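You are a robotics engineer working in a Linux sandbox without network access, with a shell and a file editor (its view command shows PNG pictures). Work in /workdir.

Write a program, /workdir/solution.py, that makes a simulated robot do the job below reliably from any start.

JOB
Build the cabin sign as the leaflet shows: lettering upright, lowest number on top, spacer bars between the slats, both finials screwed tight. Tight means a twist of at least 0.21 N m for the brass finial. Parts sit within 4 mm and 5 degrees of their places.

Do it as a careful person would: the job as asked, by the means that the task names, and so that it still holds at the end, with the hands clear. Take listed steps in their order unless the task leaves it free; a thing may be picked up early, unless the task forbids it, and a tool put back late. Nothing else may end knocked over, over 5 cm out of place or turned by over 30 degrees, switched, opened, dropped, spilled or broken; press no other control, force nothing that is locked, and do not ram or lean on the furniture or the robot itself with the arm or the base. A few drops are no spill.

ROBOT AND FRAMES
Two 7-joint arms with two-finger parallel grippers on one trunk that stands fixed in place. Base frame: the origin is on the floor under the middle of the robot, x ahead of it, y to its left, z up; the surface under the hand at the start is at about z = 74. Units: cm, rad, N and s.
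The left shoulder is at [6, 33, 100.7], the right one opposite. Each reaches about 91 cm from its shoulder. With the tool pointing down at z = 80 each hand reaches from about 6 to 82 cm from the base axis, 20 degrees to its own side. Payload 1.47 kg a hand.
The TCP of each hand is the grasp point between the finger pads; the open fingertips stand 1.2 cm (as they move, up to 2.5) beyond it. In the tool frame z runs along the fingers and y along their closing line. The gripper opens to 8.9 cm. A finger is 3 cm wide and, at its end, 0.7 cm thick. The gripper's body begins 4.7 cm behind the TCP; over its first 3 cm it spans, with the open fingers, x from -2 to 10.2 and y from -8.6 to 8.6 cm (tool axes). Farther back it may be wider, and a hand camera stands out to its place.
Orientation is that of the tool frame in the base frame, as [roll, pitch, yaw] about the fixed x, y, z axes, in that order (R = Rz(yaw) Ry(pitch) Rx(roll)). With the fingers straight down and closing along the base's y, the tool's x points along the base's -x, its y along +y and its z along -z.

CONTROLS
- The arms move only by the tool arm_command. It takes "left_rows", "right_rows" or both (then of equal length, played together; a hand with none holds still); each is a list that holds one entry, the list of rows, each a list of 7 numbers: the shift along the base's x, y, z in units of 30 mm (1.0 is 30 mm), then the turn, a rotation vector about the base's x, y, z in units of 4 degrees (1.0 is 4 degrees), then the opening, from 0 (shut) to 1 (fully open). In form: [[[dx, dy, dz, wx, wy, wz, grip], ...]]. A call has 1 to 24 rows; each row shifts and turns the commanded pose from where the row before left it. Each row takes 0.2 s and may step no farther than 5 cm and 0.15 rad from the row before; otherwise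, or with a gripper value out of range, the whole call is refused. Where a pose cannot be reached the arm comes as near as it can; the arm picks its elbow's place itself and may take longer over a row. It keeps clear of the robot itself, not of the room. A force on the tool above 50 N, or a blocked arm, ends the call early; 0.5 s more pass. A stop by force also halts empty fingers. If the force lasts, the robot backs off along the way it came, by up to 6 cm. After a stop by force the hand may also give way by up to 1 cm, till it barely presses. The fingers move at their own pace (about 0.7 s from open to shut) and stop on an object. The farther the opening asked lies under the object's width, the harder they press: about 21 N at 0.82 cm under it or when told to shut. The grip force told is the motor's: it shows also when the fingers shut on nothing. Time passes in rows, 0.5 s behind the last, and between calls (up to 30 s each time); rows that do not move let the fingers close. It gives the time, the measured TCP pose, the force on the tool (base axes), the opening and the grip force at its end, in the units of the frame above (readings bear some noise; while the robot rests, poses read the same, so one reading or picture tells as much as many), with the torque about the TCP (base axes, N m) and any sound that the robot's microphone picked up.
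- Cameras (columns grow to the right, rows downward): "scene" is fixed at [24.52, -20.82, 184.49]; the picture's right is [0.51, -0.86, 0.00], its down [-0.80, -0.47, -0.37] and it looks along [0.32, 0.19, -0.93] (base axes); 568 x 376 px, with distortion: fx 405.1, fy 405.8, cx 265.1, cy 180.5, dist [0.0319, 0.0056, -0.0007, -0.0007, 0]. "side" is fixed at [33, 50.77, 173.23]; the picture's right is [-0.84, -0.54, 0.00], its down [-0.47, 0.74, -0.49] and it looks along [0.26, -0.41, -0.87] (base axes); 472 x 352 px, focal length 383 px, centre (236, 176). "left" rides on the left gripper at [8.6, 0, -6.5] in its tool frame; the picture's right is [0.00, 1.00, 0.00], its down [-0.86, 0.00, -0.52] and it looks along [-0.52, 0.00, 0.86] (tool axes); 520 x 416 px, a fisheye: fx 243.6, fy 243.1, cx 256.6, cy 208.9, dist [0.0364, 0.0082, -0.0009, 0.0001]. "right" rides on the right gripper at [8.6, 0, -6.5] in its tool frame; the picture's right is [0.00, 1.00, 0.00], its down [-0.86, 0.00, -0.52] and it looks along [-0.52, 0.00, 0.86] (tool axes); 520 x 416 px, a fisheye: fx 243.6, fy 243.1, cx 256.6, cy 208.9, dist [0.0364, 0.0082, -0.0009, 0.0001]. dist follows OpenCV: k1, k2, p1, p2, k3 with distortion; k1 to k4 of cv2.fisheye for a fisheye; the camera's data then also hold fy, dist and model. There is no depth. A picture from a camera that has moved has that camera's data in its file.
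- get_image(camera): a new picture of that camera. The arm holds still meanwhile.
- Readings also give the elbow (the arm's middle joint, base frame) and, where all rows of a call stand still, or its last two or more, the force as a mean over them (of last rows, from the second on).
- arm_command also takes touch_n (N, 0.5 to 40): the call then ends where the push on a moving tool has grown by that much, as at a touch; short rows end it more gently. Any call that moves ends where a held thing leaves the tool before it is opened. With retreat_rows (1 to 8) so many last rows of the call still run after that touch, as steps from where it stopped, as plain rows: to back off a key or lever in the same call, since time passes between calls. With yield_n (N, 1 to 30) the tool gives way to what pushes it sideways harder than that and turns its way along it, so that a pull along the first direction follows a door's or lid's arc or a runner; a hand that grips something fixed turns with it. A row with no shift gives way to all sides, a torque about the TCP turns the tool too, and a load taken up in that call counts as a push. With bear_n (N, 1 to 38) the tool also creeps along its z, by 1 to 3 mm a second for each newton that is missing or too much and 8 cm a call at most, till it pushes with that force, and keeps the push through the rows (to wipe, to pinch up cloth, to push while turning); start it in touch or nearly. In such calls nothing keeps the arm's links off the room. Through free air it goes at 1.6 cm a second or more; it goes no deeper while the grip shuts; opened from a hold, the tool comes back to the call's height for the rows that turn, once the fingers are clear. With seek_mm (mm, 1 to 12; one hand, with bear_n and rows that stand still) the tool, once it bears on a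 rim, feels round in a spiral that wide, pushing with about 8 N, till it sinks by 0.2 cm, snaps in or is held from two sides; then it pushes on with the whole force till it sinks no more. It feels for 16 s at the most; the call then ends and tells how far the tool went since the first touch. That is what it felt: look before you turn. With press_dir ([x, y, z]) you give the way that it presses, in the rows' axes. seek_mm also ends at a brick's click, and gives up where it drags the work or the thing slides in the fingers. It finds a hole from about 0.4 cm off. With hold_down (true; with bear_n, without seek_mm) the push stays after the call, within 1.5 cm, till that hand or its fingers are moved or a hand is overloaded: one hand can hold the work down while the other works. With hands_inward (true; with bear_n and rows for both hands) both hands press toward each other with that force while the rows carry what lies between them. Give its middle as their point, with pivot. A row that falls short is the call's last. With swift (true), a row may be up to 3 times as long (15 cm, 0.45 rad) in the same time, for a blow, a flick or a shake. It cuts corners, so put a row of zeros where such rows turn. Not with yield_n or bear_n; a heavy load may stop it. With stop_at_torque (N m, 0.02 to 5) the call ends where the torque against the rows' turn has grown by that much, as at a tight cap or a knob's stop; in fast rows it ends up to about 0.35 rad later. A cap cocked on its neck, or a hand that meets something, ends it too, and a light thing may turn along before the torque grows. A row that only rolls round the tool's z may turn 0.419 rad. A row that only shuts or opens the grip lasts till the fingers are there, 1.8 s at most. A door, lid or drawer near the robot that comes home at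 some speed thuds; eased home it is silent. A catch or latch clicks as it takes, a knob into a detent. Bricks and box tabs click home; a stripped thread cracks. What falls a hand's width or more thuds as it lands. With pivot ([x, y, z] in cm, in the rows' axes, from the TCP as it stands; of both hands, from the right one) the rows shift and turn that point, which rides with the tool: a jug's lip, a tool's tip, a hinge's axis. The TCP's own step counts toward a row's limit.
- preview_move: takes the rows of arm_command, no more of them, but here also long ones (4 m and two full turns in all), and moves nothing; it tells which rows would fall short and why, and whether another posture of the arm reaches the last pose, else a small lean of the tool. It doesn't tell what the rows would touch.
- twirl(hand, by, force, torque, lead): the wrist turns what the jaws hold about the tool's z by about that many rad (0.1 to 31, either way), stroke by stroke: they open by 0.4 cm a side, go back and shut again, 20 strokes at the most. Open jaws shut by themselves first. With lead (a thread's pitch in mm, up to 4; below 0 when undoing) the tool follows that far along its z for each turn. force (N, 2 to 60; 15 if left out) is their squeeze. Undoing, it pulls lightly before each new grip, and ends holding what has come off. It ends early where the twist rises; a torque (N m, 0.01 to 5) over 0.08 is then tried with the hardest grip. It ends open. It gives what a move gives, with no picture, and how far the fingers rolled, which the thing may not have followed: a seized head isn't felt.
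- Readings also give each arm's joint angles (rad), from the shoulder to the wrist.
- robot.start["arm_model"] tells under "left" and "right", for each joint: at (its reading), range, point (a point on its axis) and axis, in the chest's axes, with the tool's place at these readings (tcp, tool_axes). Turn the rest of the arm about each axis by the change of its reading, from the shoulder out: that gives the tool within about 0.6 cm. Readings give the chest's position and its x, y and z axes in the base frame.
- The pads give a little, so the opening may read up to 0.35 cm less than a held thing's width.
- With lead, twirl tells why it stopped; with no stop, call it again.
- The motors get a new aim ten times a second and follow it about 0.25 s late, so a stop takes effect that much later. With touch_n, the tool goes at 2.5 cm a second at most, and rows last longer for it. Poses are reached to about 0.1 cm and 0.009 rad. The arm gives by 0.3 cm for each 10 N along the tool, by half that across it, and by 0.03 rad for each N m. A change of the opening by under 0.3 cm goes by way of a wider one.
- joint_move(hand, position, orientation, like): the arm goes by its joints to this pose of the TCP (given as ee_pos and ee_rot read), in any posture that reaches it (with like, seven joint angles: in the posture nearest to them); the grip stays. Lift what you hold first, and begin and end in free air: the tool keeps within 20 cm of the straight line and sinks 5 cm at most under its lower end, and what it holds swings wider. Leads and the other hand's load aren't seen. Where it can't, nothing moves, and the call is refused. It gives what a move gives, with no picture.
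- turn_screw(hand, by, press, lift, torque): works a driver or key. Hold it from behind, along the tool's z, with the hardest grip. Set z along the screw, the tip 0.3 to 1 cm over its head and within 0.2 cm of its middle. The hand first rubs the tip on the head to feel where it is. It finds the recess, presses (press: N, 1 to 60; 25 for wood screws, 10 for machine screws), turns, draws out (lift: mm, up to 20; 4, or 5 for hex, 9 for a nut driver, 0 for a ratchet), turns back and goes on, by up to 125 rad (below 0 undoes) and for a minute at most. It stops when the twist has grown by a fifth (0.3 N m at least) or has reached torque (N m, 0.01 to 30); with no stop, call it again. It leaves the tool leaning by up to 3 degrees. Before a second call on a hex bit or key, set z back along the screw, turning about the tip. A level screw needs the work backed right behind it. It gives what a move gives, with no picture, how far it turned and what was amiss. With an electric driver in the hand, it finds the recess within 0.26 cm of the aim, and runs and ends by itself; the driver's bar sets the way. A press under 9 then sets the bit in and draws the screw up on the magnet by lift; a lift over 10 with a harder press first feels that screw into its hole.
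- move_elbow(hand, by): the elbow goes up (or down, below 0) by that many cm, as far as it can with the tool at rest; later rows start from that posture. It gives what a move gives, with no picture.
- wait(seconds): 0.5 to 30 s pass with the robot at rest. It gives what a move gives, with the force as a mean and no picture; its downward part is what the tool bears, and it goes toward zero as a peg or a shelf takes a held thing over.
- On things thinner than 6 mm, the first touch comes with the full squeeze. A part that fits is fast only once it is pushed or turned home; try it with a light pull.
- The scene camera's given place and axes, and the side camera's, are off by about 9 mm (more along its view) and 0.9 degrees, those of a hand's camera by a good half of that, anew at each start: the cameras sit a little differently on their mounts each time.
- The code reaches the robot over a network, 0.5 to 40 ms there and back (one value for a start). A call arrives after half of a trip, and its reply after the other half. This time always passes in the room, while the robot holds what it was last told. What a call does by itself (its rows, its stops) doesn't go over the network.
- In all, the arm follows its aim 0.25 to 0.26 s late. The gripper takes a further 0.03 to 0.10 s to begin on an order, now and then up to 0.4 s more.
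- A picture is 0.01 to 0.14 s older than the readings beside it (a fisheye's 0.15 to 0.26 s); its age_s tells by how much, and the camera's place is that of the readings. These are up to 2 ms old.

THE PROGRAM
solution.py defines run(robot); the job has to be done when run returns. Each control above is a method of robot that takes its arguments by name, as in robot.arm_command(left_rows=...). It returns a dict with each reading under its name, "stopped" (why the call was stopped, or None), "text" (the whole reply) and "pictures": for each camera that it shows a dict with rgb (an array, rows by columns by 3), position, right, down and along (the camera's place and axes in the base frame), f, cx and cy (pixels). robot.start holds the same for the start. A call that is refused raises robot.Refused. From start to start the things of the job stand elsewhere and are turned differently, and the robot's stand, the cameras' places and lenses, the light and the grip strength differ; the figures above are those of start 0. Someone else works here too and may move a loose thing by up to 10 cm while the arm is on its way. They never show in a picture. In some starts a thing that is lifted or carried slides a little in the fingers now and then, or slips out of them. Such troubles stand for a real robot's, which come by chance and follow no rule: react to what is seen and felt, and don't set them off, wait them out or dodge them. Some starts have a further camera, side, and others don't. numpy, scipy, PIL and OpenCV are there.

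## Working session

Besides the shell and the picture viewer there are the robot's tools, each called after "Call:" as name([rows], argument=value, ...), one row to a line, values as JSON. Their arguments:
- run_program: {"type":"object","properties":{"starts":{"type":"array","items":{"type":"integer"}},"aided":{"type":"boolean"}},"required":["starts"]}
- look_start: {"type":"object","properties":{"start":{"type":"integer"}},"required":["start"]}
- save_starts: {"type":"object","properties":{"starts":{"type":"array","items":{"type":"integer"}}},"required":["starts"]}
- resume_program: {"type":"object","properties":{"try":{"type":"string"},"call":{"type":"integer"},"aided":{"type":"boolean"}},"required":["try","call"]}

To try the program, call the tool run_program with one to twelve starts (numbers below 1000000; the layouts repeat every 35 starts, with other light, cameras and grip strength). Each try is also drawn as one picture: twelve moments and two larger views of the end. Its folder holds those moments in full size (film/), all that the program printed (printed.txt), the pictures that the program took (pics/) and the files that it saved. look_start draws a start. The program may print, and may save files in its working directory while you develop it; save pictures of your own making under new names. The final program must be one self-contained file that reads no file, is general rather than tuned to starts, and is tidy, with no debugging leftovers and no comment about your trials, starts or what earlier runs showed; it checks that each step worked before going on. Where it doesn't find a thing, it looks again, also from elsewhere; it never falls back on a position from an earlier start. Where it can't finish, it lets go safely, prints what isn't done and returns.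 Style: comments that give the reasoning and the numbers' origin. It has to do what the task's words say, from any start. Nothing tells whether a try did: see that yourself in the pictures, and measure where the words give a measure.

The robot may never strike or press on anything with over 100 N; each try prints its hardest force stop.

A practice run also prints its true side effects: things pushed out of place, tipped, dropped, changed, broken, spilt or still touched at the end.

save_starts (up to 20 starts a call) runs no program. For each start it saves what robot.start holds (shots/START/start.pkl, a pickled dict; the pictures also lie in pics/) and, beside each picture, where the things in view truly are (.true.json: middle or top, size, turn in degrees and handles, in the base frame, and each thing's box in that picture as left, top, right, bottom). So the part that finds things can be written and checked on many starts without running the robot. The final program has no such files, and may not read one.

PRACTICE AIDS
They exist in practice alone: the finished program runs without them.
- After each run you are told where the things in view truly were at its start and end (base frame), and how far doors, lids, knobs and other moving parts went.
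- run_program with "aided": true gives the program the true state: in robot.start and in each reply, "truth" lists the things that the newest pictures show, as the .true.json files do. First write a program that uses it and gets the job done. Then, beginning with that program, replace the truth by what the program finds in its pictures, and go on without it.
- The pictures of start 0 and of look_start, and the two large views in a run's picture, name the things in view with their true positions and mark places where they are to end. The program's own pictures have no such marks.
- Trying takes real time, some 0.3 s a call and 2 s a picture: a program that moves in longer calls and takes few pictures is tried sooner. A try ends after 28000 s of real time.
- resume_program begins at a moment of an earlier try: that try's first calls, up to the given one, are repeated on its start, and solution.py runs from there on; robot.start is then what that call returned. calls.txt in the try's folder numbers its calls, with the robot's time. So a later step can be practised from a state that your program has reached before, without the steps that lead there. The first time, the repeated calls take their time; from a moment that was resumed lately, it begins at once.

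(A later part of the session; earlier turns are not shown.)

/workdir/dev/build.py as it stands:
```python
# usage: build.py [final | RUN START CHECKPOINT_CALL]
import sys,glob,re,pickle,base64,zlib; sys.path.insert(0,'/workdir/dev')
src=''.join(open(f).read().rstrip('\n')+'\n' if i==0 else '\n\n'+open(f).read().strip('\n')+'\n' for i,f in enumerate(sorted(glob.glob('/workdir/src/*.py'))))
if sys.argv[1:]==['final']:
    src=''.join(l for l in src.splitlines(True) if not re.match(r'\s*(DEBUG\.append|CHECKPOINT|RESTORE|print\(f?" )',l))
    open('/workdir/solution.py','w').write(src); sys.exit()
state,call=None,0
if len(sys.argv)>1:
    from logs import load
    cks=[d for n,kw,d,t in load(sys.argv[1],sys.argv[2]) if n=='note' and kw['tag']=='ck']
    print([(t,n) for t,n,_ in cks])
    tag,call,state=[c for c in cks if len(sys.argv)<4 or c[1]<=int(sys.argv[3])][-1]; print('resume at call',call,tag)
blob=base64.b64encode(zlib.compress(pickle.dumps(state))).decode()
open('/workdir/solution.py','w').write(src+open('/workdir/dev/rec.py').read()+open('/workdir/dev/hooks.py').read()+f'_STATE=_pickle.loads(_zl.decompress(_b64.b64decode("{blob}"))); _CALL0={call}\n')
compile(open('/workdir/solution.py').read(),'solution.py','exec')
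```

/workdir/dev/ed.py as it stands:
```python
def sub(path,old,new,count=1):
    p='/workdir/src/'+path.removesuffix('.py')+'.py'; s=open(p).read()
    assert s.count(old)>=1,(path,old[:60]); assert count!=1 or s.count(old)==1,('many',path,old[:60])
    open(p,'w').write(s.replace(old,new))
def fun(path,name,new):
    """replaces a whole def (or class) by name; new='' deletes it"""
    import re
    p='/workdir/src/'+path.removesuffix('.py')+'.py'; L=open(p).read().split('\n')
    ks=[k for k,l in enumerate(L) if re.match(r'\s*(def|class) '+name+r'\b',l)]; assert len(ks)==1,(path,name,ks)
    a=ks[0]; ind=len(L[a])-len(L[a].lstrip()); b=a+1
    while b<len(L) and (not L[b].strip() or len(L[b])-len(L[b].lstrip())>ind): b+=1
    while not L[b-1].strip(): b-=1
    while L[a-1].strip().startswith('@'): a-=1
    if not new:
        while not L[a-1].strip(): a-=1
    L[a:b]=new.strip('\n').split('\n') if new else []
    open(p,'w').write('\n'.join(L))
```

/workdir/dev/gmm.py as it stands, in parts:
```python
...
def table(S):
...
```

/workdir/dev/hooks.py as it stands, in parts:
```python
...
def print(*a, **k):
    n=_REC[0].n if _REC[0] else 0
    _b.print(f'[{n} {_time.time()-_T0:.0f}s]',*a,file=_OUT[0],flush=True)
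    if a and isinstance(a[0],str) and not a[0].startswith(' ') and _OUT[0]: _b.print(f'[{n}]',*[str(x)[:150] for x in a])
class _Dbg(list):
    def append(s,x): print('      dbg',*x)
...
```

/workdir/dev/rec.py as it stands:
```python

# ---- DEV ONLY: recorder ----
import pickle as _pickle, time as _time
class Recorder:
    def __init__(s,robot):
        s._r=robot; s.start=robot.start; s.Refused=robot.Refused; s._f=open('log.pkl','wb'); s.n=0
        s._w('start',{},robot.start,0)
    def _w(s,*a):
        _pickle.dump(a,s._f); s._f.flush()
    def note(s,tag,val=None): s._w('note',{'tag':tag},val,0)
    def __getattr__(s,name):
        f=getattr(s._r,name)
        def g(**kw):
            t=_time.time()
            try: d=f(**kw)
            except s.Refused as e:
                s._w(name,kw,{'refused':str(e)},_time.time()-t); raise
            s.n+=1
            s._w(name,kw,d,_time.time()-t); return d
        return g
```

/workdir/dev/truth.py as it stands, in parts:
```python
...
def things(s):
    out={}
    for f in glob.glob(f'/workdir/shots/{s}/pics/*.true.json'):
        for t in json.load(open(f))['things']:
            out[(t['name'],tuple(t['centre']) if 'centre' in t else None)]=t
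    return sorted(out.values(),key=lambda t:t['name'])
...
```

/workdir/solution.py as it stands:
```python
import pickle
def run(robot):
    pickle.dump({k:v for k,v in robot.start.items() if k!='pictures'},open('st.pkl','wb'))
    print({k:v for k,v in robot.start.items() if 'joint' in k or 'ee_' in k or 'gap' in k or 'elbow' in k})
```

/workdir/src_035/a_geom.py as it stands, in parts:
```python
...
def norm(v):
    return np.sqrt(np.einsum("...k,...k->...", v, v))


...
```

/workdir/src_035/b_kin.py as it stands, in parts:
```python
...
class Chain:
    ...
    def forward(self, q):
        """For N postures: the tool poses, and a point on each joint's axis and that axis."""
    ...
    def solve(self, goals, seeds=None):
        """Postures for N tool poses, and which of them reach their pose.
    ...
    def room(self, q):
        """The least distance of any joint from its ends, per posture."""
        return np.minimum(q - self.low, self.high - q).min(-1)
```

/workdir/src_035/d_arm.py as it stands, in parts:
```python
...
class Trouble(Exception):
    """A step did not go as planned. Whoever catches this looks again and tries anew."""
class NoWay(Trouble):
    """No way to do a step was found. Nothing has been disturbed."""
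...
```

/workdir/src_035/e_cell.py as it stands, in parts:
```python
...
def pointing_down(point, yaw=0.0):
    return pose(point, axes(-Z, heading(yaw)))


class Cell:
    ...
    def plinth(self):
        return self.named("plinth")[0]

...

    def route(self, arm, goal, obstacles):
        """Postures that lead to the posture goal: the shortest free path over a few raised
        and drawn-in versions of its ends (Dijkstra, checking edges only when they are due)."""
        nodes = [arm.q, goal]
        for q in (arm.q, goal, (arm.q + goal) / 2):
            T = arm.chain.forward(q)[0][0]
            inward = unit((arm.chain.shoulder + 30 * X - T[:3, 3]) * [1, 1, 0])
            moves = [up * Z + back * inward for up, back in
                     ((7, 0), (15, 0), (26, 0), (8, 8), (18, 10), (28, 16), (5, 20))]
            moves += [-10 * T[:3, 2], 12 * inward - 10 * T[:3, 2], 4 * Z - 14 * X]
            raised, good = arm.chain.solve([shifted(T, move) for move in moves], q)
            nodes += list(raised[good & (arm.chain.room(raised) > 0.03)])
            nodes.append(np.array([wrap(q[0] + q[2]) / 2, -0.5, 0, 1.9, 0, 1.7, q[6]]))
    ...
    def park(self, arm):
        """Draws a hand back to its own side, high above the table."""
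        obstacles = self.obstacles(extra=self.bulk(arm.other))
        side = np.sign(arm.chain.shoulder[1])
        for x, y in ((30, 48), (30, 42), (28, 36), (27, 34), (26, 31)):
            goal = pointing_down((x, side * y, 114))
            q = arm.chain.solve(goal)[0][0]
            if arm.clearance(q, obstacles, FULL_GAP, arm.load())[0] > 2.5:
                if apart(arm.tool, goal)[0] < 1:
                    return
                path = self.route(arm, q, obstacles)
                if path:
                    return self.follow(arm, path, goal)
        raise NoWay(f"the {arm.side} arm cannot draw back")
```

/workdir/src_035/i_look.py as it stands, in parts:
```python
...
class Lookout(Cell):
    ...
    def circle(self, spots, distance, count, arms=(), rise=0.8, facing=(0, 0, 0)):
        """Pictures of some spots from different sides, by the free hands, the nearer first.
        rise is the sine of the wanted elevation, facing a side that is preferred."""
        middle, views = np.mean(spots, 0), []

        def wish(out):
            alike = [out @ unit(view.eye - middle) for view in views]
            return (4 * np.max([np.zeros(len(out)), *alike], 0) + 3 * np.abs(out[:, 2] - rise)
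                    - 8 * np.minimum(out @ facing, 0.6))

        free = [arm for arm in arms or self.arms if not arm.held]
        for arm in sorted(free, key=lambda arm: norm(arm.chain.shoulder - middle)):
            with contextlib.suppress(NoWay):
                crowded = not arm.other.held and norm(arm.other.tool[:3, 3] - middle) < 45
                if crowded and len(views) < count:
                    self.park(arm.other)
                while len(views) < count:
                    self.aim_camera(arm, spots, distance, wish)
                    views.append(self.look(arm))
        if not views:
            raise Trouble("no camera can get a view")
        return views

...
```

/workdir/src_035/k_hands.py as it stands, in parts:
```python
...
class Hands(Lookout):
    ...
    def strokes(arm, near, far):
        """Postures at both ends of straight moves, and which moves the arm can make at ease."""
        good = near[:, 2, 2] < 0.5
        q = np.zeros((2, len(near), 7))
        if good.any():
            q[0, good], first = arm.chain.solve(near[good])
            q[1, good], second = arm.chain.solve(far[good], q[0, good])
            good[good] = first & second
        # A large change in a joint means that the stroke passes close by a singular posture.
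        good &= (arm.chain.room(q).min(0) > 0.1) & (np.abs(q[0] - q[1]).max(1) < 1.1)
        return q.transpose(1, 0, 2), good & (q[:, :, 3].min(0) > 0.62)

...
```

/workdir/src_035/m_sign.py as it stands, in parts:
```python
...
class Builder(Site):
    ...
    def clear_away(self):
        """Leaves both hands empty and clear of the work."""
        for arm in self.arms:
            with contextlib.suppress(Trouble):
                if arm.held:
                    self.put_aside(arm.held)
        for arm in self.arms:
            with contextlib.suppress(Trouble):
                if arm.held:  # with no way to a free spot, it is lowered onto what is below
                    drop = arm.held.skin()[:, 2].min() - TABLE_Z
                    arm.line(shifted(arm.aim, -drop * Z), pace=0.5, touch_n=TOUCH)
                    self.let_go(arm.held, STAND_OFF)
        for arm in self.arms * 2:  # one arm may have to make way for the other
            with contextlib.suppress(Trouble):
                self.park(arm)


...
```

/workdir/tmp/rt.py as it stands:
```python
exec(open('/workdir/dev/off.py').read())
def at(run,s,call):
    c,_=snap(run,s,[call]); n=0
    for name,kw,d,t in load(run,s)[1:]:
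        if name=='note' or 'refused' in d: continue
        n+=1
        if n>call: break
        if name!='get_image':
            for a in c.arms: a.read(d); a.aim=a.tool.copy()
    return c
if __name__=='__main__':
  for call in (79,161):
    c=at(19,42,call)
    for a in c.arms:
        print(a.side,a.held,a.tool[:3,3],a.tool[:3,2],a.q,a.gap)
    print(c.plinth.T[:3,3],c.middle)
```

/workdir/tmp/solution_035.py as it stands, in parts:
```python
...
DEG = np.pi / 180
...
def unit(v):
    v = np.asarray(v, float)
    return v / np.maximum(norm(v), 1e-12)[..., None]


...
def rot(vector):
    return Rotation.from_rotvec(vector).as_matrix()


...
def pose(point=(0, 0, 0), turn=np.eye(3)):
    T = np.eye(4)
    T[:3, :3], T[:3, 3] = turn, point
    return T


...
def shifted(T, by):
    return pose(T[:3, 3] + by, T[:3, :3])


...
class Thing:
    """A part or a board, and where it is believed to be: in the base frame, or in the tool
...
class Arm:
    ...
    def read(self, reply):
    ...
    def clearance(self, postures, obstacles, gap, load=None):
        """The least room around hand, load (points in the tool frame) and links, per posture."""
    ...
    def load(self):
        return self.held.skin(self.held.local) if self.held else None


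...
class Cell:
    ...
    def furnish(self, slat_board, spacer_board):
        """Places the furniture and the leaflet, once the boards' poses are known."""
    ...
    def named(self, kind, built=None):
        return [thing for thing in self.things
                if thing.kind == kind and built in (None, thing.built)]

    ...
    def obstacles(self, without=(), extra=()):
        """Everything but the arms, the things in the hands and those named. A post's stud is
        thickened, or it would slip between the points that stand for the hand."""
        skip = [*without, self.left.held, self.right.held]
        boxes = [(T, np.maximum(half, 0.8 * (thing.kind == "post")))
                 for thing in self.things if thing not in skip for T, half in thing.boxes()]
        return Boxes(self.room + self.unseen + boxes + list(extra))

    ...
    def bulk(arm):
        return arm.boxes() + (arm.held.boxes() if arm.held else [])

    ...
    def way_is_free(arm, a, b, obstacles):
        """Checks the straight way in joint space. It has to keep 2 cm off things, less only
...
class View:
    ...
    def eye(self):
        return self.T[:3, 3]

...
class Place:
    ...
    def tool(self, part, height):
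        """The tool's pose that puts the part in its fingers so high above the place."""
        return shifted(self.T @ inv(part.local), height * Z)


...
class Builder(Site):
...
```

```bash
cd /workdir && cp tmp/solution_035.py solution.py; cat src/b_kin.py; export OMP_NUM_THREADS=1; cat > tmp/stuck.py <<'EOF'
exec(open('/workdir/dev/off.py').read())
def mk(kind,c,yaw,built=False,R=None):
    t=Thing(kind,pose(c,rot(yaw*DEG*Z)@(np.eye(3) if R is None else R)),True); t.built=built; t.sure=True; return t
def c1073():
    class R: start=pickle.load(open('/workdir/shots/1073/start.pkl','rb'))
    c=Builder(R); d=pickle.load(open('/workdir/runs/036_start1073/st.pkl','rb'))
    for a in c.arms: a.read(d); a.aim=a.tool.copy()
    c.things=[mk('plinth',(51.5,9.3,75.8),20),mk('post',(63.7,13.7,86.7),-160,True),mk('post',(39.3,5,86.7),19,True),
      mk('blue',(46.3,-23.9,76.6),178),mk('red',(46.6,-14.8,76.6),178),mk('green',(46.4,-19.3,76.6),178),mk('black',(41,-33.8,74.6),179,R=rot(np.pi/2*X)),
      mk('spacer',(44.3,47.2,76.2),-6),mk('spacer',(47.6,43.2,76.2),0),mk('spacer',(47.6,39.6,76.2),0),mk('rail',(51.1,33.8,76.2),0),
      mk('spacer board',(51.1,39.6,74.4),-90),mk('slat board',(49.9,-21.7,74.4),-92)]
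    c.furnish(c.named('slat board')[0].T,c.named('spacer board')[0].T); c.unseen=[]
    return c
if __name__=='__main__':
    c=c1073(); a=c.right; ob=c.obstacles(extra=c.bulk(c.left))
    print(a.q,a.chain.room(a.q[None]),a.clearance(a.q,ob,a.gap),a.tool[:3,2])
    T=a.chain.forward(a.q)[0][0]
    inward = unit((a.chain.shoulder + 30 * X - T[:3, 3]) * [1, 1, 0])
    moves = [up * Z + back * inward for up, back in ((7, 0), (15, 0), (26, 0), (8, 8), (18, 10), (28, 16), (5, 20))]
    moves += [-10 * T[:3, 2], 12 * inward - 10 * T[:3, 2], 4 * Z - 14 * X]
    raised, good = a.chain.solve([shifted(T, m) for m in moves], a.q)
    for m,q,g in zip(moves,raised,good): print(m,q,g,a.chain.room(q[None]),a.clearance(q,ob,a.gap),c.way_is_free(a,a.q,q,ob))
EOF
python tmp/stuck.py
```

```text
# --------------------------------------------------------------------------------------
# Kinematics of one arm, from robot.start["arm_model"].
# --------------------------------------------------------------------------------------
class Chain:
    def __init__(self, model, chest):
        self.at = np.array(model["at"])
        self.low, self.high = np.array(model["range"]).T
        self.points = carry(chest, model["point"])
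        self.axes = unit(np.array(model["axis"]) @ chest[:3, :3].T)
        self.tool = chest @ pose(model["tcp"], rot(rotvec(np.array(model["tool_axes"]).T)))
        self.shoulder = self.points[0]
        self.cross = skew(self.axes)
        self.hand = np.sign(self.axes[6] @ self.tool[:3, 2])  # the two wrists count oppositely

    def forward(self, q):
        """For N postures: the tool poses, and a point on each joint's axis and that axis."""
        change = np.atleast_2d(q) - self.at
        n = len(change)
        R, t = np.tile(np.eye(3), (n, 1, 1)), np.zeros((n, 3))
        points, ways = np.empty((n, 7, 3)), np.empty((n, 7, 3))
        for j, K in enumerate(self.cross):
            points[:, j], ways[:, j] = R @ self.points[j] + t, R @ self.axes[j]
            a = change[:, j, None, None]
            R = R @ (np.eye(3) + np.sin(a) * K + (1 - np.cos(a)) * (K @ K))
            t = points[:, j] - R @ self.points[j]
        T = np.tile(np.eye(4), (n, 1, 1))
        T[:, :3, :3], T[:, :3, 3] = R @ self.tool[:3, :3], R @ self.tool[:3, 3] + t
        return T, points, ways

    def solve(self, goals, seeds=None):
        """Postures for N tool poses, and which of them reach their pose.

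        Joint 3 stays as in the seed (0 by default: elbow on top), which leaves six joints
        for damped Newton steps. Seeded postures are not wrapped, so that they stay on the
        seed's side of the joints' ends."""
        goals = np.reshape(goals, (-1, 4, 4))
        if seeds is None:
            q = np.tile([0.0, 0.2, 0.0, 1.6, 0.0, 1.3, 0.0], (len(goals), 1))
            wrist = goals[:, :3, 3] - 25.0 * goals[:, :3, 2] - self.shoulder
            q[:, 0] = np.arctan2(wrist[:, 1], wrist[:, 0]) * np.sign(self.axes[0, 2])
            T, _, ways = self.forward(q)
            x, wanted = T[:, :3, 0], goals[:, :3, 0]
            q[:, 6] = np.arctan2((np.cross(x, wanted) * ways[:, 6]).sum(1), (x * wanted).sum(1))
        else:
            q = np.array(np.broadcast_to(seeds, (len(goals), 7)))
        lever = 25.0  # cm that weigh as much as a radian: about the length of the hand
        miss = np.full(len(q), np.inf)
        for _ in range(24):
            busy = miss > 0.005
            if not busy.any():
                break
            T, points, ways = self.forward(q[busy])
            turn = rotvec(goals[busy, :3, :3] @ T[:, :3, :3].transpose(0, 2, 1))
            error = np.hstack([goals[busy, :3, 3] - T[:, :3, 3], lever * turn])
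            J = np.concatenate([np.cross(ways, T[:, None, :3, 3] - points), lever * ways], 2)
            J[:, 2] = 0
            miss[busy] = norm(error)
            damping = (0.05 + 0.5 * miss[busy])[:, None, None] * np.eye(7)
            step = np.linalg.solve(J @ J.transpose(0, 2, 1) + damping, J @ error[..., None])
            q[busy] += step[..., 0] / np.maximum(1, np.abs(step).max(1) / 0.6)
        if seeds is None:
            q[:, ::2] = wrap(q[:, ::2])
        return q, miss < 0.05

    def turn_ahead(self, q):
        """How far the wrist can still turn clockwise, per posture."""
        return self.high[6] - q[..., 6] if self.hand > 0 else q[..., 6] - self.low[6]

    @staticmethod
    def cramped(q):
        """Which postures are so tightly folded that joint_move may choose another instead."""
        return (q[..., 1] < -1.35) | (q[..., 3] > 2.8) | (q[..., 5] < 0.1)

    def room(self, q):
        """The least distance of any joint from its ends, per posture."""
        return np.minimum(q - self.low, self.high - q).min(-1)

[ 1.26  1.15 -0.02  0.67 -0.65  2.15 -0.78] [0.72] [3.2] [ 0.28 -0.81 -0.51]
[0. 0. 7.] [ 1.28  1.2  -0.02  0.4  -0.75  2.32 -0.95] False [0.45] [3.28] True
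[ 0.  0. 15.] [ 1.28  1.01 -0.02  0.53 -0.76  2.36 -0.97] False [0.58] [2.46] True
[ 0.  0. 26.] [ 1.33  1.24 -0.02 -0.12 -1.14  2.62 -1.44] False [-0.06] [2.51] False
[-0.14 -8.    8.  ] [ 1.22  0.64 -0.02  1.31 -0.65  2.01 -0.73] True [1.1] [-0.57] False
[ -0.17 -10.    18.  ] [ 1.23  0.53 -0.02  1.22 -0.72  2.16 -0.87] True [0.94] [5.39] False
[ -0.27 -16.    28.  ] [ 1.21  0.32 -0.02  1.26 -0.82  2.27 -1.03] True [0.84] [5.96] False
[ -0.34 -20.     5.  ] [ 1.13  0.29 -0.02  1.92 -0.67  1.75 -0.63] True [1.24] [0.03] False
[-2.83  8.14  5.07] [ 1.34  1.07 -0.02  0.67 -0.57  2.21 -0.72] False [0.72] [0.8] True
[-3.04 -3.86  5.07] [ 1.29  0.8  -0.02  1.12 -0.6   2.07 -0.69] True [1.04] [0.49] True
[-14.   0.   4.] [ 1.46  0.9  -0.02  0.97 -0.48  2.2  -0.56] True [0.9] [-6.38] True
```

```bash
cd /workdir && export OMP_NUM_THREADS=1; grep -n "0\.62" src/*; cat > tmp/e12.py <<'EOF'
import sys; sys.path.insert(0,'dev')
from ed import *
sub('e_cell','''    def route(self, arm, goal, obstacles):
        """Postures that lead to the posture goal: the shortest free path over a few raised
        and drawn-in versions of its ends (Dijkstra, checking edges only when they are due)."""
        nodes = [arm.q, goal]
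''','''    def route(self, arm, goal, obstacles, detours=0):
        """Postures that lead to the posture goal: the shortest free path over a few raised
        and drawn-in versions of its ends and so many random postures, most of them near the
        beginning (Dijkstra, checking edges only when they are due)."""
        share, spread = RANDOM.random((2, detours, 1))
        q = arm.q + share ** 3 * (goal - arm.q) + RANDOM.normal(0, spread * [1, 1, 0, 1, 1, 1, 1]) / 2
        nodes = [arm.q, goal, *q[(arm.chain.room(q) > 0.1) & ~arm.chain.stretched(q)]]
''')
sub('e_cell','''        """Draws a hand back to its own side, high above the table."""
''','''        """Draws a hand back to its own side, high above the table. This is also how an arm
        gets out of a tight spot, so it is worth the long search for detours."""
''')
sub('e_cell','''        for x, y in ((30, 48), (30, 42), (28, 36), (27, 34), (26, 31)):
''','''        spots = (30, 48), (30, 42), (28, 36), (27, 34), (26, 31)
        for detours, (x, y) in itertools.product((0, 100), spots):
''')
sub('e_cell','''                path = self.route(arm, q, obstacles)
''','''                path = self.route(arm, q, obstacles, detours)
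''')
sub('b_kin','''    def room(self, q):''','''    @staticmethod
    def stretched(q):
        """Which postures are within 10 degrees of a straight elbow."""
        return q[..., 3] < 0.62

    def room(self, q):''')
sub('k_hands','''good & (q[:, :, 3].min(0) > 0.62)''','''good & ~arm.chain.stretched(q).any(0)''')
EOF
python tmp/e12.py; cat > tmp/stuck2.py <<'EOF'
exec(open('/workdir/tmp/stuck.py').read().split("if __name")[0])
c=c1073(); a=c.right
qs=np.tile([0,0.2,0,0,0,1.3,0.],(40,1)); qs[:,3]=np.linspace(0.2,0.8,40); P=a.chain.forward(qs)[1]; print('straight at',qs[norm(P[:,5]-P[:,1]).argmax(),3],qs[norm(P[:,4]-P[:,1]).argmax(),3])
def fol(arm,path,goal): print('   ',len(path),*[arm.chain.forward(p)[0][0,:3,3].round() for p in path])
c.follow=fol
for k in range(8):
    t=time.time()
    try: c.park(a)
    except NoWay as e: print(e)
    print(round(time.time()-t,1))
EOF
python tmp/stuck2.py
```

```text
src/f_view.py:15:    ("wood", 0.15, (0.465, 0.027, -0.788), (0.194, 0.034, 0.341), (-0.33, -0.62, -0.06)),
src/k_hands.py:39:        return q.transpose(1, 0, 2), good & (q[:, :, 3].min(0) > 0.62)
straight at 0.4 0.4
    2 [ 37.   7. 110.] [ 28. -36. 114.]
7.8
    2 [ 37.  12. 101.] [ 28. -36. 114.]
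6.3
    2 [ 29.  14. 125.] [ 28. -36. 114.]
6.9
    2 [ 36.  10. 101.] [ 28. -36. 114.]
5.8
    2 [ 24. -21. 131.] [ 28. -36. 114.]
5.7
    2 [ 32.   7. 106.] [ 28. -36. 114.]
7.0
    2 [ 34.   2. 112.] [ 28. -36. 114.]
6.9
    2 [43. 12. 99.] [ 28. -36. 114.]
5.7
```

```bash
cd /workdir && export OMP_NUM_THREADS=1; python - <<'EOF'
import sys; sys.path.insert(0,'dev')
from ed import *
sub('b_kin','within 10 degrees of a straight elbow','within about 0.2 rad of a straight elbow')
sub('e_cell','''        q = arm.q + share ** 3 * (goal - arm.q) + RANDOM.normal(0, spread * [1, 1, 0, 1, 1, 1, 1]) / 2
''','''        q = RANDOM.normal(arm.q + share ** 3 * (goal - arm.q), spread * [1, 1, 0, 1, 1, 1, 1] / 2)
''')
EOF
cat > tmp/stuck3.py <<'EOF'
exec(open('/workdir/tmp/stuck.py').read().split("if __name")[0])
exec(open('/workdir/tmp/rt.py').read().split("if __name")[0].split('\n',1)[1])
rng=np.random.default_rng(int(sys.argv[1])); side=sys.argv[2]
for c in (c1073(),at(32,1071,578),at(32,1057,200)):
    a=getattr(c,side); o=a.other
    g=pointing_down((28,36*np.sign(o.chain.shoulder[1]),114)); o.q=o.chain.solve(g)[0][0]; o.tool=g
    for x in c.arms:
        if x.held: c.things.remove(x.held); x.held=None
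    used=[]; r0=c.route
    def r(arm,q,ob,d=0):
        used.append(d); return r0(arm,q,ob,d)
    c.route=r; c.follow=lambda *k:None
    T=np.tile(np.eye(4),(3000,1,1)); T[:,:3,:3]=Rotation.random(3000,random_state=1).as_matrix(); T[:,:3,3]=c.plinth.T[:3,3]+rng.uniform((-20,-25,3),(20,25,22),(3000,3))
    T=T[T[:,2,2]<-0.2]; q,good=a.chain.solve(T); good&=(a.chain.room(q)>0.1)&~a.chain.stretched(q)
    ob=c.obstacles(extra=c.bulk(o)); n=collections.Counter(); a.gap=4.6; t=time.time()
    for k in np.flatnonzero(good):
        if a.clearance(q[k],ob,a.gap)[0]<0.5: continue
        a.q=q[k]; a.tool=T[k]; used.clear()
        try: c.park(a); n[used[-1]]+=1; n['rounds']+=used.count(100)
        except NoWay: n['fail']+=1; print(q[k],T[k,:3,3],T[k,:3,2],a.clearance(q[k],ob,a.gap))
        if time.time()-t>150: break
    print(side,n,flush=True)
EOF
python tmp/stuck3.py 0 left > tmp/l.txt & python tmp/stuck3.py 1 right; wait; cat tmp/l.txt
```

```text
right Counter({0: 136, 'rounds': 1, 100: 1})
right Counter({0: 108, 'rounds': 2, 100: 2})
right Counter({0: 111, 'rounds': 0})
left Counter({0: 140, 'rounds': 0})
left Counter({0: 124, 'rounds': 1, 100: 1})
left Counter({0: 111, 'rounds': 0})
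```

```bash
cd /workdir && export OMP_NUM_THREADS=1; python - <<'EOF'
import sys; sys.path.insert(0,'dev')
from ed import *
sub('e_cell','''        raise NoWay(f"the {arm.side} arm cannot draw back")
''','''        raise NoWay(f"the {arm.side} arm cannot draw back")

    def park_both(self):
        for arm in self.arms * 2:  # one arm may have to make way for the other
            with contextlib.suppress(Trouble):
                self.park(arm)
''')
sub('m_sign','''        for arm in self.arms * 2:  # one arm may have to make way for the other
            with contextlib.suppress(Trouble):
                self.park(arm)
''','''        self.park_both()
''')
sub('i_look','''        if not views:
            raise Trouble("no camera can get a view")''','''        if not views:
            self.park_both()  # so that the next attempt sets out from elsewhere
            raise Trouble("no camera can get a view")''')
EOF
python dev/build.py
```

```text
(no output)
```

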